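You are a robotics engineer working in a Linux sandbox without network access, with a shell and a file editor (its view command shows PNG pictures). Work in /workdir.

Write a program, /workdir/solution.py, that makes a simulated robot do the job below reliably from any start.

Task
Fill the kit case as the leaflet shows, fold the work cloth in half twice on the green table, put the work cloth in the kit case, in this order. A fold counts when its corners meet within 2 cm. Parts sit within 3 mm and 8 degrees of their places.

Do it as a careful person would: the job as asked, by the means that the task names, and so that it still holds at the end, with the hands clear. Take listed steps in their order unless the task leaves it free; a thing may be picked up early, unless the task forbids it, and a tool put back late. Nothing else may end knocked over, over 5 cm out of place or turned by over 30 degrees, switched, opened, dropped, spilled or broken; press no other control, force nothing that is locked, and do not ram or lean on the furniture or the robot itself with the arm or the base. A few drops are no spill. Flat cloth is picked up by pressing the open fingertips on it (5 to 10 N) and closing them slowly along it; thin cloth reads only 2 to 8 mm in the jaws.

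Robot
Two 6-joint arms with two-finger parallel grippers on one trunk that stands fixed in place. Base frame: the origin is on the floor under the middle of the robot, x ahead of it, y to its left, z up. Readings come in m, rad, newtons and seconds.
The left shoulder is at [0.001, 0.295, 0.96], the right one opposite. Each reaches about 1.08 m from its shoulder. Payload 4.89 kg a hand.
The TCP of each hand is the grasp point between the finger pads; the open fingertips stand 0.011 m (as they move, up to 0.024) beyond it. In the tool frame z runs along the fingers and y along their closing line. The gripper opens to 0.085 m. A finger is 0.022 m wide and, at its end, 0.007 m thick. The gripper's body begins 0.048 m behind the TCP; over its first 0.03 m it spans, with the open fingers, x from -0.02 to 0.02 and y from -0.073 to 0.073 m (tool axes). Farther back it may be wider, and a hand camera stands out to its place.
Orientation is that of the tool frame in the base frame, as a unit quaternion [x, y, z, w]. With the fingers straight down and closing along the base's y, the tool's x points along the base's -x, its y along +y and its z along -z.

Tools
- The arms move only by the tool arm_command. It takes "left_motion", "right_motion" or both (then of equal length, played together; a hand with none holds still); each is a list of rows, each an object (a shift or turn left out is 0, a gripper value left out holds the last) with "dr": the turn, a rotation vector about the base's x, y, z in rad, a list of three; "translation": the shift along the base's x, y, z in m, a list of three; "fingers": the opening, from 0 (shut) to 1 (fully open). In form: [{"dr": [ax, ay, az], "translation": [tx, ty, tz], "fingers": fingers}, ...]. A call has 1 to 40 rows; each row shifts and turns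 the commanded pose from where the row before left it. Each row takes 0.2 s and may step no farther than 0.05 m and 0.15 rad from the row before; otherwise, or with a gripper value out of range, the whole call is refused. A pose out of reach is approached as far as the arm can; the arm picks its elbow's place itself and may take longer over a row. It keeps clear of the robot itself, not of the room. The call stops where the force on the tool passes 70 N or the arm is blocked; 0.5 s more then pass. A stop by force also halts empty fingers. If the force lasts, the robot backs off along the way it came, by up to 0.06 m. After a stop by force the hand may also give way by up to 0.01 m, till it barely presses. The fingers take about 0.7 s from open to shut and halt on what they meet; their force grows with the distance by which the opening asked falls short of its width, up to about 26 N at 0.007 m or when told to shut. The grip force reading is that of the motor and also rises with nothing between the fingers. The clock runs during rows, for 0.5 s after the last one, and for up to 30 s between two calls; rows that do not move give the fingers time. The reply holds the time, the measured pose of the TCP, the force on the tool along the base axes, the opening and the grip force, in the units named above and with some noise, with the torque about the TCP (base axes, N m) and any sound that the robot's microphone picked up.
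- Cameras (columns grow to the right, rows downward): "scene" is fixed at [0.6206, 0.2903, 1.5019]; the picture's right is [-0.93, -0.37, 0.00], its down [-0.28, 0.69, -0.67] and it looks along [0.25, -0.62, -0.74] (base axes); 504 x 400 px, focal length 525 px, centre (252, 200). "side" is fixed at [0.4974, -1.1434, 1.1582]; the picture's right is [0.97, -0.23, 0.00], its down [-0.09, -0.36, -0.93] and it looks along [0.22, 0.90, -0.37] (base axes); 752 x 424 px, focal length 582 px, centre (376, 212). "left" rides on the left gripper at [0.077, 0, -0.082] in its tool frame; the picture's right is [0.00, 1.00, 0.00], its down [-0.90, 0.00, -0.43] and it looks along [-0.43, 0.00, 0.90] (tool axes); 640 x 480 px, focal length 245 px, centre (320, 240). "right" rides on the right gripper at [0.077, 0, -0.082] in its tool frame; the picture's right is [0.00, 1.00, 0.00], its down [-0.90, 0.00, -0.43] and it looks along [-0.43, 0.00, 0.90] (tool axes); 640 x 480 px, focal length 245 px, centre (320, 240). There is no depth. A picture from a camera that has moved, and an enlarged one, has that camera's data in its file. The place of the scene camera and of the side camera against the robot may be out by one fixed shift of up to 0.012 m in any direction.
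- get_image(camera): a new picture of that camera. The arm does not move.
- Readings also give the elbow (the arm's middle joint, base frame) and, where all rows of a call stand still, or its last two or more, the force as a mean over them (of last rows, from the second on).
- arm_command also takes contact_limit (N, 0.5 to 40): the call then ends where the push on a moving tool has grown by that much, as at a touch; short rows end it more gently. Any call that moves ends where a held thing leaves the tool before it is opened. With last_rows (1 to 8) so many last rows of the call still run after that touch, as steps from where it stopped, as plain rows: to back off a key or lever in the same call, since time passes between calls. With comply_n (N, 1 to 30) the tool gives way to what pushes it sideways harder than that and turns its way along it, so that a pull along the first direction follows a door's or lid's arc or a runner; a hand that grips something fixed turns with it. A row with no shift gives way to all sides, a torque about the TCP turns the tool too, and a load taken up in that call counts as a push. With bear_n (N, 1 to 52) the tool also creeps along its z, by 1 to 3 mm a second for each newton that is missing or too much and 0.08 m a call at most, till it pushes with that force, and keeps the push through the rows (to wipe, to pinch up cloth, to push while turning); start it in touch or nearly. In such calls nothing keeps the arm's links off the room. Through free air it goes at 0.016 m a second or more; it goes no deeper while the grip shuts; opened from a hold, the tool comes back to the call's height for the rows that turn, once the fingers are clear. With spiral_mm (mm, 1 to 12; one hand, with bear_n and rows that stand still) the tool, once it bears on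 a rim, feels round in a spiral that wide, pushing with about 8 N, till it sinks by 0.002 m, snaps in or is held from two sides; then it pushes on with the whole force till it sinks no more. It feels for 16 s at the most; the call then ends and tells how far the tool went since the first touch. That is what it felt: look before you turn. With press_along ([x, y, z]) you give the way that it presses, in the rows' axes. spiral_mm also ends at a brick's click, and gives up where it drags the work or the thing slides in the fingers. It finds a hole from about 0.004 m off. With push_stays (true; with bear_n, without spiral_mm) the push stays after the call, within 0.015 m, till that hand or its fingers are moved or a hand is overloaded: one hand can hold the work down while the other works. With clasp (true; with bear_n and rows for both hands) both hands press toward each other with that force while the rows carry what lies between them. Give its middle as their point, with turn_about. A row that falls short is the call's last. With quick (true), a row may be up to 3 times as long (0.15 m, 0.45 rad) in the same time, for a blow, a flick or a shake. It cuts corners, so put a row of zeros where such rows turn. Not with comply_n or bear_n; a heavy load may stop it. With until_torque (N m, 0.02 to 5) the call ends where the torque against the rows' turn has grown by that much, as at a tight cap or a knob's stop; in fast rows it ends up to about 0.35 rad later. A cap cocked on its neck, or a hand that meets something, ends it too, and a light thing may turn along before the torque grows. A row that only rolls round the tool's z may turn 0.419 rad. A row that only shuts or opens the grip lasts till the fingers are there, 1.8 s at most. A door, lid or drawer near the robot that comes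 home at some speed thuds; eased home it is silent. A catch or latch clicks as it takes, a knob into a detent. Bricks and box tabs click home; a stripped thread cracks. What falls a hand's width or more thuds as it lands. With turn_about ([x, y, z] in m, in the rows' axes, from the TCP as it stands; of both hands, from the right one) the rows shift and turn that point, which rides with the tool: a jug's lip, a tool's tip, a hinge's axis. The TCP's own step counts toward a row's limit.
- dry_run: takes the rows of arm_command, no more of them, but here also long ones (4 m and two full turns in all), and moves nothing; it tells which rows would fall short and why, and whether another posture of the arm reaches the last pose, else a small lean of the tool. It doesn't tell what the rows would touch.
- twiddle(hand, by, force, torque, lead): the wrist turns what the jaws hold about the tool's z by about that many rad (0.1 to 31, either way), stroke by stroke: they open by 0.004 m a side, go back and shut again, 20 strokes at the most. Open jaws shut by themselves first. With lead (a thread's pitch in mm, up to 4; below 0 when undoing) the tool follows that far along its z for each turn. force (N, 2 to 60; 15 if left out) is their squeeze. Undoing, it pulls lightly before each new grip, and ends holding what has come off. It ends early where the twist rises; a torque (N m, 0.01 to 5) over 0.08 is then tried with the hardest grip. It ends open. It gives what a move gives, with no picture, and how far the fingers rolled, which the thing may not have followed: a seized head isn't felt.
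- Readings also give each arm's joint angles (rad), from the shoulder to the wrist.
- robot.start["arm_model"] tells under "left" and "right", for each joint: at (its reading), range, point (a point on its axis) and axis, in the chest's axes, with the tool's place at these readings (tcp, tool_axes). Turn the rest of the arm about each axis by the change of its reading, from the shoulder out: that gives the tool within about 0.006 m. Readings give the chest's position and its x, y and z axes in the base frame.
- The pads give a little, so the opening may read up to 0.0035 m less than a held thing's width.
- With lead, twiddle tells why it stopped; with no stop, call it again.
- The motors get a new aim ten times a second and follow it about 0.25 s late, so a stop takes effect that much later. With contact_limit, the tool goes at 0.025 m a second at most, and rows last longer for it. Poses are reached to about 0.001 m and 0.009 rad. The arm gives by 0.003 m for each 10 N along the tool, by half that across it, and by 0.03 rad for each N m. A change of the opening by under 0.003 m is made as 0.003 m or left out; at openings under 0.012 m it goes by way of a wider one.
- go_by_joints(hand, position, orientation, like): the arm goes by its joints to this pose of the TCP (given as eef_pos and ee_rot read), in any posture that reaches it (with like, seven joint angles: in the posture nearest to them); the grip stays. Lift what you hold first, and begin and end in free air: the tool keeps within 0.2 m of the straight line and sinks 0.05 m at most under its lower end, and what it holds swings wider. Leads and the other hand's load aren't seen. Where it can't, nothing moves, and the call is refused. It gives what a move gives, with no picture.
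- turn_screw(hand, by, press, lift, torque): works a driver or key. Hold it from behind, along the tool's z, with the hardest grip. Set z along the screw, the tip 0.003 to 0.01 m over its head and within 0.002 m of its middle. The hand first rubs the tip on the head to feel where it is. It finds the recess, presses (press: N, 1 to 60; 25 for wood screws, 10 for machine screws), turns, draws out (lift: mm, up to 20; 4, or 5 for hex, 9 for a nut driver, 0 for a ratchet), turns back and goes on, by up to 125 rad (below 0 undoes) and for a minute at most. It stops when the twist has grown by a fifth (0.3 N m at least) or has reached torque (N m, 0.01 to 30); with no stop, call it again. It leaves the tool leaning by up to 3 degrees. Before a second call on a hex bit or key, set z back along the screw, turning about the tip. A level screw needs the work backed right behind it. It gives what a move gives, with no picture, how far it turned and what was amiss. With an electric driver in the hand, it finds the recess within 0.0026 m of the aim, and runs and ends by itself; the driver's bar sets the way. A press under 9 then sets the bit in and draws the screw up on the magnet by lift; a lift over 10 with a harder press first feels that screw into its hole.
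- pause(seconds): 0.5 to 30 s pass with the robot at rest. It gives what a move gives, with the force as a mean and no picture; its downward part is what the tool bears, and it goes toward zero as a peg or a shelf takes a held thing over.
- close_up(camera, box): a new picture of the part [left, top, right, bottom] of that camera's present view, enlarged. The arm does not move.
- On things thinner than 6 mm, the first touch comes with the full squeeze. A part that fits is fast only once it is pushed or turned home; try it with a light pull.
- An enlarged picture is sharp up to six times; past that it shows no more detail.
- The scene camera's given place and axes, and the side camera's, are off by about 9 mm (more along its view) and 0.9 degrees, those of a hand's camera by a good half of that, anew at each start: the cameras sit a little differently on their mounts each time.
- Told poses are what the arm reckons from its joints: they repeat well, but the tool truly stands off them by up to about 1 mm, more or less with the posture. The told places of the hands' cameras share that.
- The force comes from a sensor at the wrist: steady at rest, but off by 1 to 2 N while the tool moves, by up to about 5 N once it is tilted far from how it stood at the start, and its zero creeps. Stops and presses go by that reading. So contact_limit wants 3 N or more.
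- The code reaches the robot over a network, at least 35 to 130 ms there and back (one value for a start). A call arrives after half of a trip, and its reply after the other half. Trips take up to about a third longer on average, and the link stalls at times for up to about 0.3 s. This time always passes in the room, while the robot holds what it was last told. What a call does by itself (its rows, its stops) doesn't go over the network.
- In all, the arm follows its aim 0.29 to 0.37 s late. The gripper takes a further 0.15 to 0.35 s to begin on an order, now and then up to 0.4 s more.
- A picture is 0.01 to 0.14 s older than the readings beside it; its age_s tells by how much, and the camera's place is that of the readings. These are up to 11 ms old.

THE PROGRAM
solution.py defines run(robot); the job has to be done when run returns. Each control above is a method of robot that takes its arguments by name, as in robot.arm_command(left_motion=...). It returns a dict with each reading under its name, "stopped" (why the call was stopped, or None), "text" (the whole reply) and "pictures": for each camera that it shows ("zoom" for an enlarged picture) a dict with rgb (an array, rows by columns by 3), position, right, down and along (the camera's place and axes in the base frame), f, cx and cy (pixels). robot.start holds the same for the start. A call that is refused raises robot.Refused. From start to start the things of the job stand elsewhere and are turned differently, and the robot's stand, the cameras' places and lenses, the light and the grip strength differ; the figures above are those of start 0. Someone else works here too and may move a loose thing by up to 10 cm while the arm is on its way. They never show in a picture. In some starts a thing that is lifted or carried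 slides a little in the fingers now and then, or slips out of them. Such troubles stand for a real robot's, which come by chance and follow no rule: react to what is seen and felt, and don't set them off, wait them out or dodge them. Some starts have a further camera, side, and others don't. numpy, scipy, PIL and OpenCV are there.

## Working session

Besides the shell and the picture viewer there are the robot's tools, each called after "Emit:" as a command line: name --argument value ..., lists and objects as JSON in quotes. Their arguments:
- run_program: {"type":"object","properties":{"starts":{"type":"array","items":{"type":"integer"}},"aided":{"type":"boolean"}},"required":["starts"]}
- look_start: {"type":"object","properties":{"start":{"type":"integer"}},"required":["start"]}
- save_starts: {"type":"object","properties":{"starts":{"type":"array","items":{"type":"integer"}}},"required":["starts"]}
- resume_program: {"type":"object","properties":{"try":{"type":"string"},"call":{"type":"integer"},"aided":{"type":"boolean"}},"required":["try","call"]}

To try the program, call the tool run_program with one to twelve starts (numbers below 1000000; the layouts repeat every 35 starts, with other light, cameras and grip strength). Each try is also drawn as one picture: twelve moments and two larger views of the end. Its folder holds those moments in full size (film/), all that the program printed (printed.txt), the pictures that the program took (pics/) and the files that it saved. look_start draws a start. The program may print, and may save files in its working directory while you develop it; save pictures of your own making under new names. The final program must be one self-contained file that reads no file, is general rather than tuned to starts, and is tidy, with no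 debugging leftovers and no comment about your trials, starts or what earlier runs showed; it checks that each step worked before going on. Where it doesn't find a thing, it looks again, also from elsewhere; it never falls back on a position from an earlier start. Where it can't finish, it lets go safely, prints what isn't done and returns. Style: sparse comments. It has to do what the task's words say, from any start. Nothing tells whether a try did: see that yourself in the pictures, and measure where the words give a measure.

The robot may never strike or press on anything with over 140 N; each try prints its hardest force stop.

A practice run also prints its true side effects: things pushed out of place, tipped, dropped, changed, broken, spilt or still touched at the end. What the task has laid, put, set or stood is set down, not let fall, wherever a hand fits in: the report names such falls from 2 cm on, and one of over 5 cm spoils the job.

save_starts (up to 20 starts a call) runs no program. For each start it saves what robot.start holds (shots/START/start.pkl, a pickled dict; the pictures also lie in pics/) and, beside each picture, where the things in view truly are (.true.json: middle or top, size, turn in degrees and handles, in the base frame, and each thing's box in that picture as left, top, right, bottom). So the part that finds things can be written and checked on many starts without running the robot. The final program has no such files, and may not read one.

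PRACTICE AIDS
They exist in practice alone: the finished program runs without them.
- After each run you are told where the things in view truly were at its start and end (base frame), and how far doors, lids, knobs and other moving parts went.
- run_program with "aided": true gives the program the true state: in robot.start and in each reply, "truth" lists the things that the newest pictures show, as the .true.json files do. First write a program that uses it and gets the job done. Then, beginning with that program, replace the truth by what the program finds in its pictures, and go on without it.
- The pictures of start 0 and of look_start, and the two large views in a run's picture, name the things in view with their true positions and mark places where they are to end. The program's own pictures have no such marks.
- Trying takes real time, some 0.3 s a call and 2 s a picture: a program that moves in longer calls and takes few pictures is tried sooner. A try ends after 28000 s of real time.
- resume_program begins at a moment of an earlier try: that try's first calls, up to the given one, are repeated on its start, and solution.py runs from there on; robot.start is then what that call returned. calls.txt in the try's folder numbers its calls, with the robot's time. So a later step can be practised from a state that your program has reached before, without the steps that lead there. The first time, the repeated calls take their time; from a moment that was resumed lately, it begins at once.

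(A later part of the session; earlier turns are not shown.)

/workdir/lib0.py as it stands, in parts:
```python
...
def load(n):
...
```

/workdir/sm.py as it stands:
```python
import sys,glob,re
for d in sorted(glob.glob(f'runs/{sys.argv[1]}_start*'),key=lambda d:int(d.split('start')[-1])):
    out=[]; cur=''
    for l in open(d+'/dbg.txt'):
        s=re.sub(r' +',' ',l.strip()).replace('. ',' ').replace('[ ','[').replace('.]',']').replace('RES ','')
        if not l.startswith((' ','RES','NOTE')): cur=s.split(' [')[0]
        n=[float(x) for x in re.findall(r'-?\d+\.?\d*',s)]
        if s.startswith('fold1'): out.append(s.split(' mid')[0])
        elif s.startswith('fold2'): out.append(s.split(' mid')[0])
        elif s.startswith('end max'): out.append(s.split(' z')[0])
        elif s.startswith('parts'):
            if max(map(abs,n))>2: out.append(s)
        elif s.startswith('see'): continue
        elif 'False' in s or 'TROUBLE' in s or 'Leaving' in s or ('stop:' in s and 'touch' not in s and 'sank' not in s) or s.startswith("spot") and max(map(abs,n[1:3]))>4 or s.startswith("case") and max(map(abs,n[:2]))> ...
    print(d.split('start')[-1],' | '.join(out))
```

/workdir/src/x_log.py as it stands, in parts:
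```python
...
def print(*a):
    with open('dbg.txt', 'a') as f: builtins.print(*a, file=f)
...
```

Emit:
run_program --starts '[226,227,228,230,231,232,233,234,235,236,237,238]' --aided true

```text
start 226: the program ran to its end; ended at 463 s after 303 calls; force stops 0; side effects: none; picture: runs/067_start226/film.png
truly, at the start (base frame, m): kit case middle [0.824, -0.199, 0.755], turned -93.0 degrees; amber bead tube middle [0.828, -0.036, 0.772], turned -89.0 degrees; rose kit spool middle [0.764, -0.037, 0.766], turned -89.0 degrees; mint kit spool middle [0.828, 0.03, 0.766], turned -89.0 degrees; blue bead tube middle [0.764, 0.029, 0.772], turned -89.0 degrees; clasp tin middle [0.692, -0.036, 0.759], turned -89.0 degrees; needle case middle [0.886, -0.035, 0.77], turned -89.0 degrees; glue stick middle [0.886, 0.031, 0.775], turned -89.0 degrees; wax block middle [0.692, 0.031, 0.76], turned 1.0 degrees; work cloth middle [0.762, -0.482, 0.741], its own corners [[0.62, -0.354, 0.741], [0.632, -0.614, 0.741], [0.894, -0.606, 0.741], [0.883, -0.346, 0.741]], 100% lying open; green table top [0.95, -0.045, 0.74], turned -90.0 degrees; kit case top [0.888, -0.202, 0.746], turned -93.0 degrees; goods tray middle [0.782, -0.004, 0.746], turned -89.0 degrees
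truly, at the end (base frame, m): kit case middle [0.824, -0.198, 0.755], turned -94.0 degrees; amber bead tube middle [0.768, -0.121, 0.774], turned -98.0 degrees; rose kit spool middle [0.765, -0.168, 0.768], turned -94.0 degrees; mint kit spool middle [0.761, -0.22, 0.768], turned -94.0 degrees; blue bead tube middle [0.758, -0.265, 0.774], turned -98.0 degrees; clasp tin middle [0.706, -0.122, 0.761], turned -96.0 degrees; needle case middle [0.703, -0.171, 0.772], turned -94.0 degrees; glue stick middle [0.701, -0.207, 0.777], turned -94.0 degrees; wax block middle [0.697, -0.256, 0.762], turned -94.0 degrees; work cloth middle [0.889, -0.2, 0.751], its own corners [[0.82, -0.256, 0.747], [0.823, -0.25, 0.752], [0.82, -0.257, 0.751], [0.824, -0.257, 0.748]], 27% lying open; green table top [0.95, -0.045, 0.74], turned -90.0 degrees; kit case top [0.888, -0.203, 0.746], turned -94.0 degrees; kit leaflet middle [1.127, -0.171, 0.873], turned -88.0 degrees; goods tray middle [0.782, -0.004, 0.746], turned -89.0 degrees

start 227: the program ran to its end; ended at 492 s after 300 calls; force stops 0; side effects: none; picture: runs/067_start227/film.png
truly, at the start (base frame, m): kit case middle [0.781, -0.209, 0.755], turned -89.0 degrees; amber bead tube middle [0.796, -0.036, 0.772], turned -91.0 degrees; rose kit spool middle [0.732, -0.035, 0.766], turned -91.0 degrees; mint kit spool middle [0.797, 0.03, 0.766], turned -91.0 degrees; blue bead tube middle [0.733, 0.031, 0.772], turned -91.0 degrees; clasp tin middle [0.66, -0.033, 0.759], turned -91.0 degrees; needle case middle [0.854, -0.037, 0.77], turned -91.0 degrees; glue stick middle [0.855, 0.029, 0.775], turned -91.0 degrees; wax block middle [0.661, 0.034, 0.76], turned -1.0 degrees; work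 cloth middle [0.832, -0.501, 0.741], its own corners [[0.691, -0.372, 0.741], [0.703, -0.632, 0.741], [0.965, -0.624, 0.741], [0.954, -0.364, 0.741]], 100% lying open; green table top [0.9, -0.045, 0.74], turned -90.0 degrees; kit case top [0.845, -0.208, 0.746], turned -89.0 degrees; goods tray middle [0.75, -0.002, 0.746], turned -91.0 degrees; teal t-shirt middle [0.758, 0.317, 0.762], its own corners (two of the hem, then the upper outer ends) [[0.706, 0.31, 0.745], [0.725, 0.318, 0.742], [0.795, 0.259, 0.741], [0.673, 0.395, 0.741]], the middle of its top edge [0.805, 0.361, 0.742], 23% lying open; calculator middle [0.45, -0.78, 0.81], turned 174.0 degrees
truly, at the end (base frame, m): kit case middle [0.784, -0.204, 0.755], turned -90.0 degrees; amber bead tube middle [0.722, -0.132, 0.774], turned -90.0 degrees; rose kit spool middle [0.723, -0.178, 0.768], turned -89.0 degrees; mint kit spool middle [0.723, -0.23, 0.768], turned -89.0 degrees; blue bead tube middle [0.723, -0.276, 0.774], turned -90.0 degrees; clasp tin middle [0.662, -0.137, 0.761], turned -90.0 degrees; needle case middle [0.661, -0.187, 0.772], turned -77.0 degrees; glue stick middle [0.662, -0.223, 0.777], turned -89.0 degrees; wax block middle [0.663, -0.272, 0.762], turned -90.0 degrees; work cloth middle [0.844, -0.201, 0.751], its own corners [[0.781, -0.263, 0.747], [0.782, -0.26, 0.752], [0.782, -0.265, 0.751], [0.786, -0.264, 0.749]], 27% lying open; green table top [0.9, -0.045, 0.74], turned -90.0 degrees; kit case top [0.848, -0.203, 0.746], turned -90.0 degrees; kit leaflet middle [1.093, -0.149, 0.873], turned -85.0 degrees; goods tray middle [0.75, -0.002, 0.746], turned -91.0 degrees; teal t-shirt middle [0.758, 0.317, 0.762], its own corners (two of the hem, then the upper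 outer ends) [[0.706, 0.31, 0.745], [0.725, 0.318, 0.742], [0.795, 0.259, 0.741], [0.673, 0.395, 0.741]], the middle of its top edge [0.805, 0.361, 0.742], 23% lying open

start 228: the program ran to its end; ended at 442 s after 299 calls; force stops 0; side effects: none; picture: runs/067_start228/film.png
truly, at the start (base frame, m): kit case middle [0.832, -0.191, 0.755], turned -88.0 degrees; amber bead tube middle [0.851, -0.033, 0.772], turned -90.0 degrees; rose kit spool middle [0.787, -0.033, 0.766], turned -90.0 degrees; mint kit spool middle [0.851, 0.033, 0.766], turned -90.0 degrees; blue bead tube middle [0.787, 0.033, 0.772], turned -90.0 degrees; clasp tin middle [0.715, -0.032, 0.759], turned -90.0 degrees; needle case middle [0.909, -0.033, 0.77], turned -90.0 degrees; glue stick middle [0.909, 0.033, 0.775], turned -90.0 degrees; wax block middle [0.715, 0.035, 0.76], turned 0.0 degrees; work cloth middle [0.865, -0.46, 0.741], its own corners [[0.724, -0.331, 0.741], [0.734, -0.591, 0.741], [0.997, -0.585, 0.741], [0.986, -0.325, 0.741]], 100% lying open; green table top [0.95, -0.045, 0.74], turned -90.0 degrees; kit case top [0.896, -0.189, 0.746], turned -88.0 degrees; teal t-shirt middle [0.807, 0.317, 0.762], its own corners (two of the hem, then the upper outer ends) [[0.756, 0.31, 0.745], [0.775, 0.319, 0.742], [0.845, 0.26, 0.741], [0.723, 0.395, 0.741]], the middle of its top edge [0.855, 0.361, 0.742], 23% lying open; goods tray middle [0.805, 0.0, 0.746], turned -90.0 degrees; calculator middle [0.5, -0.78, 0.81], turned 174.0 degrees
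truly, at the end (base frame, m): kit case middle [0.831, -0.189, 0.755], turned -88.0 degrees; amber bead tube middle [0.766, -0.119, 0.774], turned -87.0 degrees; rose kit spool middle [0.768, -0.166, 0.768], turned -86.0 degrees; mint kit spool middle [0.77, -0.218, 0.768], turned -88.0 degrees; blue bead tube middle [0.772, -0.263, 0.774], turned -87.0 degrees; clasp tin middle [0.706, -0.126, 0.761], turned -87.0 degrees; needle case middle [0.708, -0.176, 0.772], turned -88.0 degrees; glue stick middle [0.709, -0.212, 0.777], turned -87.0 degrees; wax block middle [0.711, -0.26, 0.762], turned -87.0 degrees; work cloth middle [0.897, -0.182, 0.752], its own corners [[0.838, -0.248, 0.747], [0.836, -0.241, 0.752], [0.835, -0.248, 0.75], [0.841, -0.248, 0.749]], 27% lying open; green table top [0.95, -0.045, 0.74], turned -90.0 degrees; kit case top [0.895, -0.187, 0.746], turned -88.0 degrees; kit leaflet middle [1.145, -0.207, 0.873], turned -89.0 degrees; goods tray middle [0.805, 0.0, 0.746], turned -90.0 degrees

start 230: the program ran to its end; ended at 461 s after 296 calls; force stops 0; side effects: none; picture: runs/067_start230/film.png
truly, at the start (base frame, m): kit case middle [0.749, -0.262, 0.755], turned -91.0 degrees; amber bead tube middle [0.817, -0.105, 0.772], turned -89.0 degrees; rose kit spool middle [0.753, -0.106, 0.766], turned -89.0 degrees; mint kit spool middle [0.815, -0.039, 0.766], turned -89.0 degrees; blue bead tube middle [0.751, -0.04, 0.772], turned -89.0 degrees; clasp tin middle [0.681, -0.107, 0.759], turned -89.0 degrees; needle case middle [0.875, -0.103, 0.77], turned -89.0 degrees; glue stick middle [0.873, -0.037, 0.775], turned -89.0 degrees; wax block middle [0.679, -0.04, 0.76], turned 1.0 degrees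; work cloth middle [0.766, -0.553, 0.741], its own corners [[0.642, -0.407, 0.741], [0.621, -0.667, 0.741], [0.883, -0.692, 0.741], [0.904, -0.433, 0.741]], 100% lying open; green table top [0.9, -0.095, 0.74], turned -90.0 degrees; kit case top [0.813, -0.263, 0.746], turned -91.0 degrees; goods tray middle [0.77, -0.073, 0.746], turned -89.0 degrees; teal t-shirt middle [0.757, 0.267, 0.762], its own corners (two of the hem, then the upper outer ends) [[0.706, 0.26, 0.745], [0.725, 0.269, 0.742], [0.795, 0.21, 0.741], [0.673, 0.345, 0.741]], the middle of its top edge [0.805, 0.311, 0.742], 23% lying open; calculator middle [0.45, -0.83, 0.81], turned 174.0 degrees
truly, at the end (base frame, m): kit case middle [0.754, -0.261, 0.755], turned -91.0 degrees; amber bead tube middle [0.694, -0.188, 0.774], turned -91.0 degrees; rose kit spool middle [0.693, -0.234, 0.768], turned -91.0 degrees; mint kit spool middle [0.692, -0.286, 0.768], turned -90.0 degrees; blue bead tube middle [0.691, -0.332, 0.774], turned -91.0 degrees; clasp tin middle [0.633, -0.191, 0.761], turned -91.0 degrees; needle case middle [0.632, -0.241, 0.772], turned -108.0 degrees; glue stick middle [0.631, -0.277, 0.777], turned -91.0 degrees; wax block middle [0.63, -0.326, 0.762], turned -91.0 degrees; work cloth middle [0.819, -0.262, 0.751], its own corners [[0.753, -0.321, 0.747], [0.751, -0.317, 0.752], [0.753, -0.318, 0.751], [0.761, -0.323, 0.749]], 27% lying open; green table top [0.9, -0.095, 0.74], turned -90.0 degrees; kit case top [0.818, -0.263, 0.746], turned -91.0 degrees; kit leaflet middle [1.063, -0.199, 0.873], turned -98.0 degrees; goods tray middle [0.77, -0.073, 0.746], turned -89.0 degrees; teal t-shirt middle [0.757, 0.267, 0.762], its own corners (two of the hem, then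 the upper outer ends) [[0.706, 0.26, 0.745], [0.725, 0.269, 0.742], [0.795, 0.21, 0.741], [0.673, 0.345, 0.741]], the middle of its top edge [0.805, 0.311, 0.742], 23% lying open

start 231: the program ran to its end; ended at 498 s after 303 calls; force stops 0; side effects: none; picture: runs/067_start231/film.png
truly, at the start (base frame, m): kit case middle [0.789, -0.14, 0.755], turned -91.0 degrees; amber bead tube middle [0.801, 0.017, 0.772], turned -90.0 degrees; rose kit spool middle [0.737, 0.017, 0.766], turned -90.0 degrees; mint kit spool middle [0.801, 0.083, 0.766], turned -90.0 degrees; blue bead tube middle [0.737, 0.083, 0.772], turned -90.0 degrees; clasp tin middle [0.665, 0.018, 0.759], turned -90.0 degrees; needle case middle [0.859, 0.017, 0.77], turned -90.0 degrees; glue stick middle [0.859, 0.083, 0.775], turned -90.0 degrees; wax block middle [0.665, 0.085, 0.76], turned 0.0 degrees; work cloth middle [0.798, -0.438, 0.741], its own corners [[0.643, -0.326, 0.741], [0.683, -0.583, 0.741], [0.943, -0.546, 0.741], [0.903, -0.289, 0.741]], 100% lying open; green table top [0.9, 0.005, 0.74], turned -90.0 degrees; kit case top [0.853, -0.141, 0.746], turned -91.0 degrees; goods tray middle [0.755, 0.05, 0.746], turned -90.0 degrees
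truly, at the end (base frame, m): kit case middle [0.72, -0.143, 0.755], turned -92.0 degrees; amber bead tube middle [0.661, -0.069, 0.774], turned -91.0 degrees; rose kit spool middle [0.659, -0.116, 0.768], turned -92.0 degrees; mint kit spool middle [0.658, -0.167, 0.768], turned -91.0 degrees; blue bead tube middle [0.657, -0.213, 0.774], turned -92.0 degrees; clasp tin middle [0.6, -0.073, 0.761], turned -92.0 degrees; needle case middle [0.598, -0.122, 0.772], turned -92.0 degrees; glue stick middle [0.597, -0.158, 0.777], turned -92.0 degrees; wax block middle [0.595, -0.207, 0.762], turned -92.0 degrees; work cloth middle [0.784, -0.147, 0.751], its own corners [[0.716, -0.205, 0.747], [0.717, -0.205, 0.752], [0.719, -0.206, 0.751], [0.725, -0.208, 0.749]], 27% lying open; green table top [0.9, 0.005, 0.74], turned -90.0 degrees; kit case top [0.784, -0.145, 0.746], turned -92.0 degrees; goods tray middle [0.755, 0.05, 0.746], turned -90.0 degrees; kit leaflet middle [1.096, -0.062, 0.873], turned -83.0 degrees; teal t-shirt middle [0.757, 0.367, 0.762], its own corners (two of the hem, then the upper outer ends) [[0.706, 0.36, 0.745], [0.725, 0.369, 0.742], [0.795, 0.31, 0.741], [0.673, 0.445, 0.741]], the middle of its top edge [0.805, 0.411, 0.742], 23% lying open

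start 232: the program ran to its end; ended at 442 s after 304 calls; force stops 0; side effects: none; picture: runs/067_start232/film.png
truly, at the start (base frame, m): kit case middle [0.765, -0.158, 0.755], turned -87.0 degrees; amber bead tube middle [0.819, 0.011, 0.772], turned -96.0 degrees; rose kit spool middle [0.755, 0.017, 0.766], turned -96.0 degrees; mint kit spool middle [0.826, 0.077, 0.766], turned -96.0 degrees; blue bead tube middle [0.762, 0.083, 0.772], turned -96.0 degrees; clasp tin middle [0.684, 0.025, 0.759], turned -96.0 degrees; needle case middle [0.877, 0.005, 0.77], turned -96.0 degrees; glue stick middle [0.883, 0.071, 0.775], turned -96.0 degrees; wax block middle [0.691, 0.092, 0.76], turned -6.0 degrees; work cloth middle [0.714, -0.41, 0.741], its own corners [[0.575, -0.28, 0.741], [0.583, -0.54, 0.741], [0.845, -0.536, 0.741], [0.838, -0.276, 0.741]], 100% lying open; green table top [0.9, 0.005, 0.74], turned -90.0 degrees; kit case top [0.829, -0.156, 0.746], turned -87.0 degrees; goods tray middle [0.777, 0.048, 0.746], turned -96.0 degrees; teal t-shirt middle [0.757, 0.367, 0.762], its own corners (two of the hem, then the upper outer ends) [[0.706, 0.36, 0.745], [0.725, 0.369, 0.742], [0.795, 0.31, 0.741], [0.673, 0.445, 0.741]], the middle of its top edge [0.805, 0.411, 0.742], 23% lying open
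truly, at the end (base frame, m): kit case middle [0.764, -0.157, 0.755], turned -87.0 degrees; amber bead tube middle [0.699, -0.088, 0.774], turned -87.0 degrees; rose kit spool middle [0.7, -0.133, 0.768], turned -87.0 degrees; mint kit spool middle [0.704, -0.186, 0.768], turned -87.0 degrees; blue bead tube middle [0.706, -0.231, 0.774], turned -88.0 degrees; clasp tin middle [0.638, -0.095, 0.761], turned -83.0 degrees; needle case middle [0.64, -0.145, 0.772], turned -86.0 degrees; glue stick middle [0.642, -0.181, 0.777], turned -87.0 degrees; wax block middle [0.644, -0.231, 0.762], turned -87.0 degrees; work cloth middle [0.828, -0.157, 0.751], its own corners [[0.765, -0.219, 0.747], [0.766, -0.217, 0.752], [0.766, -0.219, 0.751], [0.772, -0.221, 0.748]], 27% lying open; green table top [0.9, 0.005, 0.74], turned -90.0 degrees; kit case top [0.827, -0.153, 0.746], turned -87.0 degrees; kit leaflet middle [1.091, -0.033, 0.873], turned -84.0 degrees; goods tray middle [0.777, 0.048, 0.746], turned -96.0 degrees; teal t-shirt middle [0.757, 0.367, 0.762], its own corners (two of the hem, then the upper outer ends) [[0.706, 0.36, 0.745], [0.725, 0.369, 0.742], [0.795, 0.31, 0.741], [0.673, 0.445, 0.741]], the middle of its top edge [0.805, 0.411, 0.742], 23% lying open

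start 233: the program ran to its end; ended at 499 s after 289 calls; force stops 0; side effects: none; picture: runs/067_start233/film.png
truly, at the start (base frame, m): kit case middle [0.771, -0.149, 0.755], turned -88.0 degrees; amber bead tube middle [0.795, 0.015, 0.772], turned -89.0 degrees; rose kit spool middle [0.731, 0.014, 0.766], turned -89.0 degrees; mint kit spool middle [0.794, 0.081, 0.766], turned -89.0 degrees; blue bead tube middle [0.73, 0.08, 0.772], turned -89.0 degrees; clasp tin middle [0.659, 0.013, 0.759], turned -89.0 degrees; needle case middle [0.853, 0.017, 0.77], turned -89.0 degrees; glue stick middle [0.852, 0.083, 0.775], turned -89.0 degrees; wax block middle [0.658, 0.08, 0.76], turned 1.0 degrees; work cloth middle [0.8, -0.415, 0.741], its own corners [[0.654, -0.292, 0.741], [0.675, -0.552, 0.741], [0.937, -0.534, 0.741], [0.916, -0.275, 0.741]], 100% lying open; green table top [0.9, 0.005, 0.74], turned -90.0 degrees; kit case top [0.835, -0.147, 0.746], turned -88.0 degrees; goods tray middle [0.749, 0.047, 0.746], turned -89.0 degrees; teal t-shirt middle [0.757, 0.367, 0.762], its own corners (two of the hem, then the upper outer ends) [[0.706, 0.36, 0.745], [0.725, 0.369, 0.742], [0.795, 0.31, 0.741], [0.673, 0.445, 0.741]], the middle of its top edge [0.805, 0.411, 0.742], 23% lying open; calculator middle [0.45, -0.73, 0.81], turned 174.0 degrees
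truly, at the end (base frame, m): kit case middle [0.773, -0.14, 0.755], turned -90.0 degrees; amber bead tube middle [0.711, -0.068, 0.774], turned -90.0 degrees; rose kit spool middle [0.711, -0.115, 0.768], turned -90.0 degrees; mint kit spool middle [0.711, -0.166, 0.768], turned -90.0 degrees; blue bead tube middle [0.711, -0.212, 0.774], turned -90.0 degrees; clasp tin middle [0.65, -0.072, 0.761], turned -90.0 degrees; needle case middle [0.65, -0.123, 0.772], turned -89.0 degrees; glue stick middle [0.65, -0.158, 0.777], turned -90.0 degrees; wax block middle [0.651, -0.207, 0.762], turned -90.0 degrees; work cloth middle [0.838, -0.136, 0.751], its own corners [[0.774, -0.201, 0.747], [0.777, -0.192, 0.752], [0.774, -0.199, 0.751], [0.779, -0.2, 0.749]], 27% lying open; green table top [0.9, 0.005, 0.74], turned -90.0 degrees; kit case top [0.837, -0.14, 0.746], turned -90.0 degrees; kit leaflet middle [1.103, -0.046, 0.873], turned -93.0 degrees; goods tray middle [0.749, 0.047, 0.746], turned -89.0 degrees; teal t-shirt middle [0.757, 0.367, 0.762], its own corners (two of the hem, then the upper outer ends) [[0.706, 0.36, 0.745], [0.725, 0.369, 0.742], [0.795, 0.31, 0.741], [0.673, 0.445, 0.741]], the middle of its top edge [0.805, 0.411, 0.742], 23% lying open

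start 234: the program ran to its end; ended at 476 s after 294 calls; force stops 0; side effects: none; picture: runs/067_start234/film.png
truly, at the start (base frame, m): kit case middle [0.745, -0.19, 0.755], turned -92.0 degrees; amber bead tube middle [0.801, -0.033, 0.772], turned -90.0 degrees; rose kit spool middle [0.737, -0.033, 0.766], turned -90.0 degrees; mint kit spool middle [0.801, 0.033, 0.766], turned -90.0 degrees; blue bead tube middle [0.737, 0.033, 0.772], turned -90.0 degrees; clasp tin middle [0.665, -0.032, 0.759], turned -90.0 degrees; needle case middle [0.859, -0.033, 0.77], turned -90.0 degrees; glue stick middle [0.859, 0.033, 0.775], turned -90.0 degrees; wax block middle [0.665, 0.035, 0.76], turned 0.0 degrees; work cloth middle [0.76, -0.512, 0.741], its own corners [[0.627, -0.376, 0.741], [0.623, -0.636, 0.741], [0.886, -0.644, 0.741], [0.89, -0.384, 0.741]], 100% lying open; green table top [0.9, -0.045, 0.74], turned -90.0 degrees; kit case top [0.809, -0.192, 0.746], turned -92.0 degrees; goods tray middle [0.755, 0.0, 0.746], turned -90.0 degrees; teal t-shirt middle [0.757, 0.317, 0.762], its own corners (two of the hem, then the upper outer ends) [[0.706, 0.31, 0.745], [0.725, 0.319, 0.742], [0.795, 0.26, 0.741], [0.673, 0.395, 0.741]], the middle of its top edge [0.805, 0.361, 0.742], 23% lying open; calculator middle [0.45, -0.78, 0.81], turned 174.0 degrees
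truly, at the end (base frame, m): kit case middle [0.742, -0.188, 0.755], turned -92.0 degrees; amber bead tube middle [0.682, -0.113, 0.774], turned -92.0 degrees; rose kit spool middle [0.68, -0.159, 0.768], turned -92.0 degrees; mint kit spool middle [0.679, -0.212, 0.768], turned -91.0 degrees; blue bead tube middle [0.678, -0.258, 0.774], turned -92.0 degrees; clasp tin middle [0.622, -0.116, 0.761], turned -91.0 degrees; needle case middle [0.62, -0.166, 0.772], turned -92.0 degrees; glue stick middle [0.619, -0.202, 0.777], turned -92.0 degrees; wax block middle [0.616, -0.251, 0.762], turned -91.0 degrees; work cloth middle [0.804, -0.186, 0.751], its own corners [[0.737, -0.245, 0.747], [0.74, -0.24, 0.752], [0.738, -0.246, 0.75], [0.74, -0.246, 0.749]], 27% lying open; green table top [0.9, -0.045, 0.74], turned -90.0 degrees; kit case top [0.806, -0.19, 0.746], turned -92.0 degrees; kit leaflet middle [1.082, -0.194, 0.873], turned -101.0 degrees; goods tray middle [0.755, 0.0, 0.746], turned -90.0 degrees; teal t-shirt middle [0.757, 0.317, 0.762], its own corners (two of the hem, then the upper outer ends) [[0.706, 0.31, 0.745], [0.725, 0.319, 0.742], [0.795, 0.26, 0.741], [0.673, 0.395, 0.741]], the middle of its top edge [0.805, 0.361, 0.742], 23% lying open

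start 235: the program ran to its end; ended at 421 s after 287 calls; force stops 0; side effects: none; picture: runs/067_start235/film.png
truly, at the start (base frame, m): kit case middle [0.756, -0.148, 0.755], turned -95.0 degrees; amber bead tube middle [0.801, 0.017, 0.772], turned -90.0 degrees; rose kit spool middle [0.737, 0.017, 0.766], turned -90.0 degrees; mint kit spool middle [0.801, 0.083, 0.766], turned -90.0 degrees; blue bead tube middle [0.737, 0.083, 0.772], turned -90.0 degrees; clasp tin middle [0.665, 0.018, 0.759], turned -90.0 degrees; needle case middle [0.859, 0.017, 0.77], turned -90.0 degrees; glue stick middle [0.859, 0.083, 0.775], turned -90.0 degrees; wax block middle [0.665, 0.085, 0.76], turned 0.0 degrees; work cloth middle [0.802, -0.432, 0.741], its own corners [[0.651, -0.315, 0.741], [0.683, -0.573, 0.741], [0.944, -0.544, 0.741], [0.913, -0.286, 0.741]], 100% lying open; green table top [0.9, 0.005, 0.74], turned -90.0 degrees; kit case top [0.82, -0.154, 0.746], turned -95.0 degrees; goods tray middle [0.755, 0.05, 0.746], turned -90.0 degrees
truly, at the end (base frame, m): kit case middle [0.754, -0.145, 0.755], turned -95.0 degrees; amber bead tube middle [0.698, -0.068, 0.774], turned -94.0 degrees; rose kit spool middle [0.694, -0.115, 0.768], turned -94.0 degrees; mint kit spool middle [0.69, -0.166, 0.768], turned -94.0 degrees; blue bead tube middle [0.687, -0.212, 0.774], turned -95.0 degrees; clasp tin middle [0.637, -0.067, 0.761], turned -94.0 degrees; needle case middle [0.633, -0.117, 0.772], turned -94.0 degrees; glue stick middle [0.63, -0.153, 0.777], turned -94.0 degrees; wax block middle [0.625, -0.202, 0.762], turned -94.0 degrees; work cloth middle [0.822, -0.147, 0.751], its own corners [[0.751, -0.2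, 0.747], [0.753, -0.198, 0.752], [0.75, -0.201, 0.751], [0.756, -0.203, 0.748]], 27% lying open; green table top [0.9, 0.005, 0.74], turned -90.0 degrees; kit case top [0.818, -0.15, 0.746], turned -95.0 degrees; kit leaflet middle [1.06, -0.028, 0.873], turned -84.0 degrees; goods tray middle [0.755, 0.05, 0.746], turned -90.0 degrees; teal t-shirt middle [0.758, 0.367, 0.762], its own corners (two of the hem, then the upper outer ends) [[0.706, 0.36, 0.745], [0.725, 0.368, 0.742], [0.795, 0.309, 0.741], [0.673, 0.445, 0.741]], the middle of its top edge [0.805, 0.411, 0.742], 23% lying open

start 236: the program ran to its end; ended at 449 s after 287 calls; force stops 0; side effects: none; picture: runs/067_start236/film.png
truly, at the start (base frame, m): kit case middle [0.771, -0.155, 0.755], turned -87.0 degrees; amber bead tube middle [0.794, 0.01, 0.772], turned -91.0 degrees; rose kit spool middle [0.73, 0.011, 0.766], turned -91.0 degrees; mint kit spool middle [0.795, 0.076, 0.766], turned -91.0 degrees; blue bead tube middle [0.731, 0.077, 0.772], turned -91.0 degrees; clasp tin middle [0.658, 0.013, 0.759], turned -91.0 degrees; needle case middle [0.852, 0.009, 0.77], turned -91.0 degrees; glue stick middle [0.853, 0.075, 0.775], turned -91.0 degrees; wax block middle [0.659, 0.08, 0.76], turned -1.0 degrees; work cloth middle [0.778, -0.444, 0.741], its own corners [[0.653, -0.299, 0.741], [0.634, -0.559, 0.741], [0.895, -0.582, 0.741], [0.915, -0.323, 0.741]], 100% lying open; green table top [0.9, 0.005, 0.74], turned -90.0 degrees; kit case top [0.835, -0.151, 0.746], turned -87.0 degrees; calculator middle [0.45, -0.73, 0.81], turned 174.0 degrees; goods tray middle [0.749, 0.044, 0.746], turned -91.0 degrees
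truly, at the end (base frame, m): kit case middle [0.773, -0.152, 0.755], turned -87.0 degrees; amber bead tube middle [0.709, -0.082, 0.774], turned -87.0 degrees; rose kit spool middle [0.711, -0.129, 0.768], turned -86.0 degrees; mint kit spool middle [0.713, -0.181, 0.768], turned -87.0 degrees; blue bead tube middle [0.715, -0.227, 0.774], turned -88.0 degrees; clasp tin middle [0.648, -0.089, 0.761], turned -87.0 degrees; needle case middle [0.65, -0.139, 0.772], turned -87.0 degrees; glue stick middle [0.652, -0.176, 0.777], turned -88.0 degrees; wax block middle [0.654, -0.225, 0.762], turned -87.0 degrees; work cloth middle [0.84, -0.148, 0.751], its own corners [[0.778, -0.211, 0.747], [0.775, -0.207, 0.752], [0.776, -0.208, 0.75], [0.786, -0.213, 0.749]], 26% lying open; green table top [0.9, 0.005, 0.74], turned -90.0 degrees; kit case top [0.837, -0.149, 0.746], turned -87.0 degrees; kit leaflet middle [1.08, -0.179, 0.873], turned -83.0 degrees; goods tray middle [0.749, 0.044, 0.746], turned -91.0 degrees; teal t-shirt middle [0.757, 0.367, 0.762], its own corners (two of the hem, then the upper outer ends) [[0.706, 0.36, 0.745], [0.725, 0.369, 0.742], [0.795, 0.31, 0.741], [0.673, 0.445, 0.741]], the middle of its top edge [0.805, 0.411, 0.742], 23% lying open

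start 237: the program ran to its end; ended at 477 s after 285 calls; force stops 0; side effects: none; picture: runs/067_start237/film.png
truly, at the start (base frame, m): kit case middle [0.772, -0.192, 0.755], turned -88.0 degrees; amber bead tube middle [0.801, -0.033, 0.772], turned -90.0 degrees; rose kit spool middle [0.737, -0.033, 0.766], turned -90.0 degrees; mint kit spool middle [0.801, 0.033, 0.766], turned -90.0 degrees; blue bead tube middle [0.737, 0.033, 0.772], turned -90.0 degrees; clasp tin middle [0.665, -0.032, 0.759], turned -90.0 degrees; needle case middle [0.859, -0.033, 0.77], turned -90.0 degrees; glue stick middle [0.859, 0.033, 0.775], turned -90.0 degrees; wax block middle [0.665, 0.035, 0.76], turned 0.0 degrees; work cloth middle [0.792, -0.481, 0.741], its own corners [[0.689, -0.32, 0.741], [0.633, -0.574, 0.741], [0.888, -0.635, 0.741], [0.945, -0.381, 0.741]], 100% lying open; green table top [0.9, -0.045, 0.74], turned -90.0 degrees; kit case top [0.836, -0.19, 0.746], turned -88.0 degrees; goods tray middle [0.755, 0.0, 0.746], turned -90.0 degrees; calculator middle [0.45, -0.78, 0.81], turned 174.0 degrees; teal t-shirt middle [0.758, 0.317, 0.762], its own corners (two of the hem, then the upper outer ends) [[0.706, 0.31, 0.745], [0.725, 0.318, 0.742], [0.795, 0.259, 0.741], [0.673, 0.395, 0.741]], the middle of its top edge [0.805, 0.361, 0.742], 23% lying open
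truly, at the end (base frame, m): kit case middle [0.773, -0.19, 0.755], turned -87.0 degrees; amber bead tube middle [0.709, -0.12, 0.774], turned -87.0 degrees; rose kit spool middle [0.71, -0.167, 0.768], turned -87.0 degrees; mint kit spool middle [0.713, -0.218, 0.768], turned -87.0 degrees; blue bead tube middle [0.715, -0.264, 0.774], turned -87.0 degrees; clasp tin middle [0.648, -0.127, 0.761], turned -79.0 degrees; needle case middle [0.65, -0.177, 0.772], turned -88.0 degrees; glue stick middle [0.652, -0.213, 0.777], turned -69.0 degrees; wax block middle [0.654, -0.262, 0.762], turned -88.0 degrees; work cloth middle [0.838, -0.184, 0.751], its own corners [[0.774, -0.246, 0.747], [0.777, -0.242, 0.752], [0.776, -0.246, 0.751], [0.78, -0.248, 0.748]], 27% lying open; green table top [0.9, -0.045, 0.74], turned -90.0 degrees; kit case top [0.837, -0.187, 0.746], turned -87.0 degrees; kit leaflet middle [1.091, -0.107, 0.873], turned -97.0 degrees; goods tray middle [0.755, 0.0, 0.746], turned -90.0 degrees; teal t-shirt middle [0.758, 0.317, 0.762], its own corners (two of the hem, then the upper outer ends) [[0.706, 0.31, 0.745], [0.725, 0.318, 0.742], [0.795, 0.259, 0.741], [0.673, 0.395, 0.741]], the middle of its top edge [0.805, 0.361, 0.742], 23% lying open

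start 238: the program ran to its end; ended at 463 s after 294 calls; force stops 0; side effects: none; picture: runs/067_start238/film.png
truly, at the start (base frame, m): kit case middle [0.789, -0.205, 0.755], turned -90.0 degrees; amber bead tube middle [0.778, -0.032, 0.772], turned -85.0 degrees; rose kit spool middle [0.714, -0.037, 0.766], turned -85.0 degrees; mint kit spool middle [0.773, 0.033, 0.766], turned -85.0 degrees; blue bead tube middle [0.709, 0.028, 0.772], turned -85.0 degrees; clasp tin middle [0.642, -0.042, 0.759], turned -85.0 degrees; needle case middle [0.836, -0.028, 0.77], turned -85.0 degrees; glue stick middle [0.83, 0.038, 0.775], turned -85.0 degrees; wax block middle [0.637, 0.025, 0.76], turned 5.0 degrees; work cloth middle [0.784, -0.49, 0.741], its own corners [[0.67, -0.337, 0.741], [0.632, -0.594, 0.741], [0.891, -0.636, 0.741], [0.929, -0.379, 0.741]], 100% lying open; green table top [0.9, -0.045, 0.74], turned -90.0 degrees; kit case top [0.853, -0.205, 0.746], turned -90.0 degrees; goods tray middle [0.729, -0.003, 0.746], turned -85.0 degrees
truly, at the end (base frame, m): kit case middle [0.791, -0.195, 0.755], turned -91.0 degrees; amber bead tube middle [0.73, -0.122, 0.774], turned -92.0 degrees; rose kit spool middle [0.73, -0.168, 0.768], turned -91.0 degrees; mint kit spool middle [0.729, -0.22, 0.768], turned -91.0 degrees; blue bead tube middle [0.728, -0.266, 0.774], turned -91.0 degrees; clasp tin middle [0.67, -0.126, 0.761], turned -91.0 degrees; needle case middle [0.668, -0.175, 0.772], turned -91.0 degrees; glue stick middle [0.668, -0.211, 0.777], turned -90.0 degrees; wax block middle [0.667, -0.26, 0.762], turned -91.0 degrees; work cloth middle [0.855, -0.193, 0.751], its own corners [[0.789, -0.253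, 0.747], [0.79, -0.246, 0.752], [0.79, -0.254, 0.75], [0.792, -0.253, 0.749]], 27% lying open; green table top [0.9, -0.045, 0.74], turned -90.0 degrees; kit case top [0.855, -0.196, 0.746], turned -91.0 degrees; kit leaflet middle [1.092, -0.233, 0.873], turned -87.0 degrees; goods tray middle [0.729, -0.003, 0.746], turned -85.0 degrees; teal t-shirt middle [0.757, 0.317, 0.762], its own corners (two of the hem, then the upper outer ends) [[0.706, 0.31, 0.745], [0.725, 0.319, 0.742], [0.795, 0.26, 0.741], [0.673, 0.395, 0.741]], the middle of its top edge [0.805, 0.361, 0.742], 23% lying open
```

```bash
cd /workdir && python3 sm.py 067 | cut -c1-250
```

```text
226 fold1 L [-4 -0] R [3 0] | fold2 [0 0] max 7.0 | end max 8.0 centre [4 3]
227 <wax block: confirm False [-65.1 -1.7 0 ] tilt 0 share 0.11> | <wax block: pick False w 37.5> | <wax block: spot 0.03 False [-65.1 -1.7 0 ] tilt 0> | <first_fold: [246] stop: stopped in row 10 (left hand): the held thing left the tool; the comman
228 <rose spool: spot 0.03 False [-36.9 -46.8 0 ] tilt 0> | fold1 L [-2 -2] R [2 -1] | fold2 [2 -2] max 8.0 | end max 9.0 centre [2 4]
230 fold1 L [-9 -0] R [2 2] | fold2 [-2 -4] max 9.0 | end max 12.0 centre [3 -0]
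231 fold1 L [-9 -1] R [0 1] | fold2 [-2 -2] max 9.0 | end max 10.0 centre [3 -2]
232 <wax block: sits False [0.5 -0.5 0 ] 0.74 [-0.8 0.1 0 ] tilt 0> | <clasp tin: confirm False [-57 -23.7 0 ] tilt 0 share 0.19> | <clasp tin: pick False w 56.2> | <clasp tin: spot 0.03 False [-57 -23.7 0 ] tilt 0> | fold1 L [-7 0] R [1 1] | fold2 [
233 <clasp tin: held 0.25 [0.1 1.3 5.9] tilt 2 w 41.9> | fold1 L [-4 -1] R [2 -0] | fold2 [2 1] max 7.0 | end max 11.0 centre [2 2]
234 fold1 L [-3 -1] R [2 -1] | fold2 [0 2] max 7.0 | end max 8.0 centre [0 4]
235 fold1 L [-6 1] R [3 1] | fold2 [-2 -0] max 8.0 | end max 7.0 centre [5 5]
236 fold1 L [-9 2] R [2 2] | fold2 [-3 -6] max 11.0 | end max 13.0 centre [3 2]
237 fold1 L [-5 0] R [3 -0] | fold2 [-2 0] max 9.0 | end max 8.0 centre [4 4]
238 fold1 L [-3 -2] R [2 -1] | fold2 [1 1] max 8.0 | end max 9.0 centre [1 2]
```

```bash
cd /workdir && cat > t45.py <<'EOF'
import pickle,sys,numpy as np,glob
from scipy.spatial.transform import Rotation as R
NAMES=['mint kit spool','rose kit spool','blue bead tube','amber bead tube','wax block','clasp tin','glue stick','needle case']
for d in sorted(sum([glob.glob(f'runs/{r}_*') for r in sys.argv[1:]],[])):
    L=pickle.load(open(d+'/log.pkl','rb'))['log']
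    for n in NAMES:
        if n not in L[-1]['T']: continue
        e=(L[-1]['T'][n]['yaw']-L[-1]['T']['kit case']['yaw']+180)%360-180
        if abs(e)>5:
            key=n.split()[0]; out=[]; last=None
            for l in L:
                if n not in l['T']: continue
                y=l['T'][n]['yaw']; h=np.degrees((R.from_quat(l['state']['right_ee_rot'])*R.from_quat([0,1,0,0]).inv()).as_euler('ZXY')[0])
                if key in l['tag'] or (last is not None and abs(y-last)>2): out.append(f"{l['n']}:{l['tag'][:4]} {y:.0f}/{h:.0f}")
                last=y
            print(d[5:],key,round(e),'|',' '.join(out))
EOF
python3 t45.py 067 063 059; sed -n '/first_fold/,/second_fold/p' runs/067_start227/dbg.txt | cut -c1-200 | grep -v truth
```

```text
059_start200 clasp 6 | 145:pick -90/90 148:pick -90/0 151:pick -90/0 154:pick -90/-0 206:pick -90/90 209:pick -90/0 212:pick -90/0 215:pick -90/-0 221:pick -90/90 224:pick -90/-0 227:pick -90/0 230:pick -90/0
059_start211 needle 9 | 184:pick -85/50 188:pick -85/50 192:plac -97/39 195:plac -96/39 205:plac -88/39
063_start215 glue 15 | 167:pick -91/44 168:pick -91/44 172:pick -91/44 176:plac -79/41 179:plac -79/40 189:plac -80/40
063_start224 clasp -7 | 138:pick -88/92 142:pick -88/92 146:plac -100/86 149:plac -101/85 157:plac -102/85
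067_start227 needle 13 | 199:pick -91/45 203:pick -91/44 207:plac -77/46 210:plac -77/46 218:plac -77/45
067_start230 needle -17 | 185:pick -89/47 189:pick -89/47 193:plac -108/44 196:plac -108/44 206:plac -108/44
067_start237 clasp 8 | 139:pick -90/89 143:pick -90/89 147:plac -81/93 150:plac -82/92 158:plac -79/92
067_start237 glue 18 | 161:pick -90/44 165:pick -90/44 169:plac -69/48 172:plac -69/48 182:plac -69/47
first_fold [227]
   stance [ 0.701 -0.447] 0 lean 30 0 0.055 edges [ 0.566 -0.647]
   [231] stop: touch [0.  0.4 2.3] 
   see [236] [ 0.7   -0.447] 0.0 size [258.5 257. ] area 658 False pred [-0.8  0.5] 0.0
   follow True [ 0.7   -0.447] 0.2
   follow True [ 0.701 -0.447] 0.2
NOTE hands [[3.2, 92.5], [0.5, -101.7]] bias 2.0 0.102
   [244] stop: touch [ 0.  -0.1  1. ] 
   [245] stop: touch [-0.4  0.3  2.7] 
   [246] stop: stopped in row 10 (left hand): the held thing left the tool; the commanded pose is now the measured one [0.  0.2 1.6] 
   pinch [247] True [(2.0, 7.5, 7.1), (2.0, 6.9, 1.2)]
   see [255] [ 0.665 -0.45 ] 88.6 size [259.1 129.4] area 328 True pred [-0.8 -3. ] -1.6
RES fold1 L [-5. -1.] R [ 1. -0.] mid [ 0. -0.] size [259. 129.] 328
second_fold [255]
```

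```bash
cd /workdir && sed -n 163,171p runs/067_start237/calls.txt; grep -n "glue" -A8 runs/067_start237/dbg.txt | cut -c1-160 | head -14; sed -n '/^def kit/,/^def /p' src/c_things.py | head -40; cat > solution.py <<'EOF'
import numpy as np
def run(robot):
    def show(tag, r=None):
        p = robot.get_image(camera='right'); t = p['truth']; t = t['things'] if isinstance(t, dict) else t
        g = [x for x in t if x['name'] == 'glue stick'][0]
        print(tag, g['centre'], g['yaw'], g['tilt'], r and (r['right_width'], r['right_eef_pos'], r['right_contact_force']))
    show('start', robot.start)
    w = robot.start['right_width'] - 0.014
    w = round(w, 3)
    r = robot.arm_command(right_motion=[{'fingers': x / 0.085} for x in (w + 0.003, w - 0.008, w - 0.008)]); show('shut', r)
    r = robot.arm_command(right_motion=[{'translation': [0, 0, 0]}] * 5); show('wait', r)
    r = robot.arm_command(right_motion=[{'translation': [0, 0, 0.026]}] * 3); show('lift', r)
    r = robot.arm_command(right_motion=[{'translation': [-0.02, -0.02, 0]}] * 8); show('go', r)
EOF
```

```text
163 227.5 s arm_command
164 228.7 s arm_command
165 228.8 s close_up
166 231.1 s arm_command
167 234.7 s arm_command
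168 236.0 s arm_command
169 236.1 s close_up
170 237.8 s arm_command
171 239.1 s arm_command
69:glue stick [158]
70-   spot 0.03 True [-2.  -1.9  0. ] tilt 0
71-   confirm True [-2.5 -2.3  0. ] tilt 0 share 0.75
72-  pick True w 16.0 [ 3.5 -0.  49.1] [44.  0.  6.] 45
73-   case True [0.6 0.3] -0.13
74-   held 0.46 [-3.  -2.   0.2] tilt 0 w 16.0
75-   [176] stop: touch [0.1 0.3 1.2] 
76-   [178] stop: None [-2.4  2.8  7.1] ['the right tool went since the first touch: [0.0025, 0.0008, 0.0]']
77-   seat True [ 2.6  1.2 -0.2] [-2.4  2.8  7.1] calls 6
def kit():
    """The parts in the leaflet's order, with their pockets in the case's frame (mm)."""
    return [
        Part("mint spool", (28.8, 28.8, 44), 0.5, (-0.145, -0.005, 0.055, 0.04), (9, 13.4, 37.6), (-62, -26)),
        Part("rose spool", (28.8, 28.8, 44), 0.5, (0.36, 0.17, 0.14, 0.06), (9, 13.4, 37.6), (-62, 26)),
        Part("blue bead tube", (21.8, 21.8, 56), 0.6, (-0.52, 0.63, 0.28, 0.15), (0, 10.5, 56), (-62, -72)),
        Part("amber bead tube", (21.8, 21.8, 56), 0.6, (0.5, -1.0, 0.22, 0.1), (0, 10.5, 56), (-62, 72)),
        Part("wax block", (23.6, 39.6, 32), 1.5, (0.18, -0.82, 0.22, 0.06), (0, 11.5, 32), (-123, -67)),
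        Part("clasp tin", (42, 42, 30), 1.3, (0.0, 0.02, 0.06, 0.05), (0, 20.7, 29.5), (-123, 68)),
        Part("glue stick", (15.6, 15.6, 62), 1.0, (1.08, -0.13, 0.28, 0.12), (0, 7, 62), (-123, -18), taper=16),
        Part("needle case", (15.8, 15.8, 52), 2.0, (0.52, -0.27, 0.13, 0.06), (0, 7.5, 51), (-123, 18)),
    ]


class Frame:
    """A place and a turn on the table."""

    def __init__(self, xy, yaw):
        self.xy, self.yaw = np.array(xy), yaw

    def world(self, local):
        return np.asarray(local) @ turn(self.yaw).T + self.xy

    def local(self, xy):
        return (np.asarray(xy)[..., :2] - self.xy) @ turn(self.yaw)


class Case(Frame):
    """The kit case; its x runs from the foam to the cloth bay."""

    HALF = np.array([0.16, 0.10])
    FOAM_MIDDLE, FOAM_HALF = np.array([-0.0935, 0.0]), np.array([0.062, 0.0957])
    BAY, BAY_HALF = np.array([0.064, 0.0]), np.array([0.089, 0.095])

    def borders(self, view, parts, wood_only):
        """The visible borders of the wood in the case's frame, with the wood on their left."""
        inner, along = rectangle(self.FOAM_HALF, 16)
        outer = rectangle(self.HALF - 0.0007, 16)[0]
        within = np.sum((self.local(view.eye) - outer) * (along @ turn(np.pi / 2).T), axis=1) > 0
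        points = [level(inner + self.FOAM_MIDDLE, np.where(along[:, 1] > 0.5, FOAM, RIM)),
```

Emit:
resume_program --try "067_start237" --call 165 --aided true

```text
start 237: the program ran to its end; ended at 237 s after 9 calls; force stops 0; side effects: kt glue is still touched; picture: runs/068_start237/film.png
truly, at the start (base frame, m): kit case middle [0.772, -0.192, 0.755], turned -88.0 degrees; amber bead tube middle [0.801, -0.033, 0.772], turned -90.0 degrees; rose kit spool middle [0.737, -0.033, 0.766], turned -90.0 degrees; mint kit spool middle [0.801, 0.033, 0.766], turned -90.0 degrees; blue bead tube middle [0.737, 0.033, 0.772], turned -90.0 degrees; clasp tin middle [0.665, -0.032, 0.759], turned -90.0 degrees; needle case middle [0.859, -0.033, 0.77], turned -90.0 degrees; glue stick middle [0.859, 0.033, 0.775], turned -90.0 degrees; wax block middle [0.665, 0.035, 0.76], turned 0.0 degrees; work cloth middle [0.792, -0.481, 0.741], its own corners [[0.689, -0.32, 0.741], [0.633, -0.574, 0.741], [0.888, -0.635, 0.741], [0.945, -0.381, 0.741]], 100% lying open; green table top [0.9, -0.045, 0.74], turned -90.0 degrees; kit case top [0.836, -0.19, 0.746], turned -88.0 degrees; goods tray middle [0.755, 0.0, 0.746], turned -90.0 degrees; calculator middle [0.45, -0.78, 0.81], turned 174.0 degrees; teal t-shirt middle [0.758, 0.317, 0.762], its own corners (two of the hem, then the upper outer ends) [[0.706, 0.31, 0.745], [0.725, 0.318, 0.742], [0.795, 0.259, 0.741], [0.673, 0.395, 0.741]], the middle of its top edge [0.805, 0.361, 0.742], 23% lying open
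truly, at the end (base frame, m): kit case middle [0.77, -0.192, 0.755], turned -87.0 degrees; amber bead tube middle [0.705, -0.122, 0.774], turned -87.0 degrees; rose kit spool middle [0.707, -0.169, 0.768], turned -87.0 degrees; mint kit spool middle [0.709, -0.221, 0.768], turned -87.0 degrees; blue bead tube middle [0.712, -0.266, 0.774], turned -87.0 degrees; clasp tin middle [0.645, -0.13, 0.761], turned -79.0 degrees; needle case middle [0.859, -0.033, 0.77], turned -90.0 degrees; glue stick middle [0.699, -0.127, 0.853], turned -73.0 degrees; wax block middle [0.651, -0.265, 0.762], turned -87.0 degrees; work cloth middle [0.792, -0.481, 0.741], its own corners [[0.689, -0.32, 0.741], [0.633, -0.574, 0.741], [0.888, -0.635, 0.741], [0.945, -0.381, 0.741]], 100% lying open; green table top [0.9, -0.045, 0.74], turned -90.0 degrees; kit case top [0.834, -0.189, 0.746], turned -87.0 degrees; goods tray middle [0.755, 0.0, 0.746], turned -90.0 degrees; kit leaflet middle [1.091, -0.107, 0.873], turned -97.0 degrees; teal t-shirt middle [0.758, 0.317, 0.762], its own corners (two of the hem, then the upper outer ends) [[0.706, 0.31, 0.745], [0.725, 0.318, 0.742], [0.795, 0.259, 0.741], [0.673, 0.395, 0.741]], the middle of its top edge [0.805, 0.361, 0.742], 23% lying open
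start [0.859, 0.033, 0.775] -90.0 0 (0.0293, [0.855, 0.0296, 0.7932], [-0.4, -0.2, 0.8])
shut [0.859, 0.033, 0.775] -90.0 0 (0.016, [0.855, 0.0296, 0.7932], [-0.2, -0.2, 0.8])
wait [0.859, 0.033, 0.775] -90.0 0 (0.016, [0.855, 0.0296, 0.7932], [-0.2, 0.0, 0.8])
lift [0.859, 0.033, 0.853] -90.0 0 (0.016, [0.8553, 0.0295, 0.8716], [0.4, -0.1, 0.1])
go [0.699, -0.127, 0.854] -73.0 0 (0.016, [0.6954, -0.1306, 0.8717], [-0.1, 0.6, 0.4])
```

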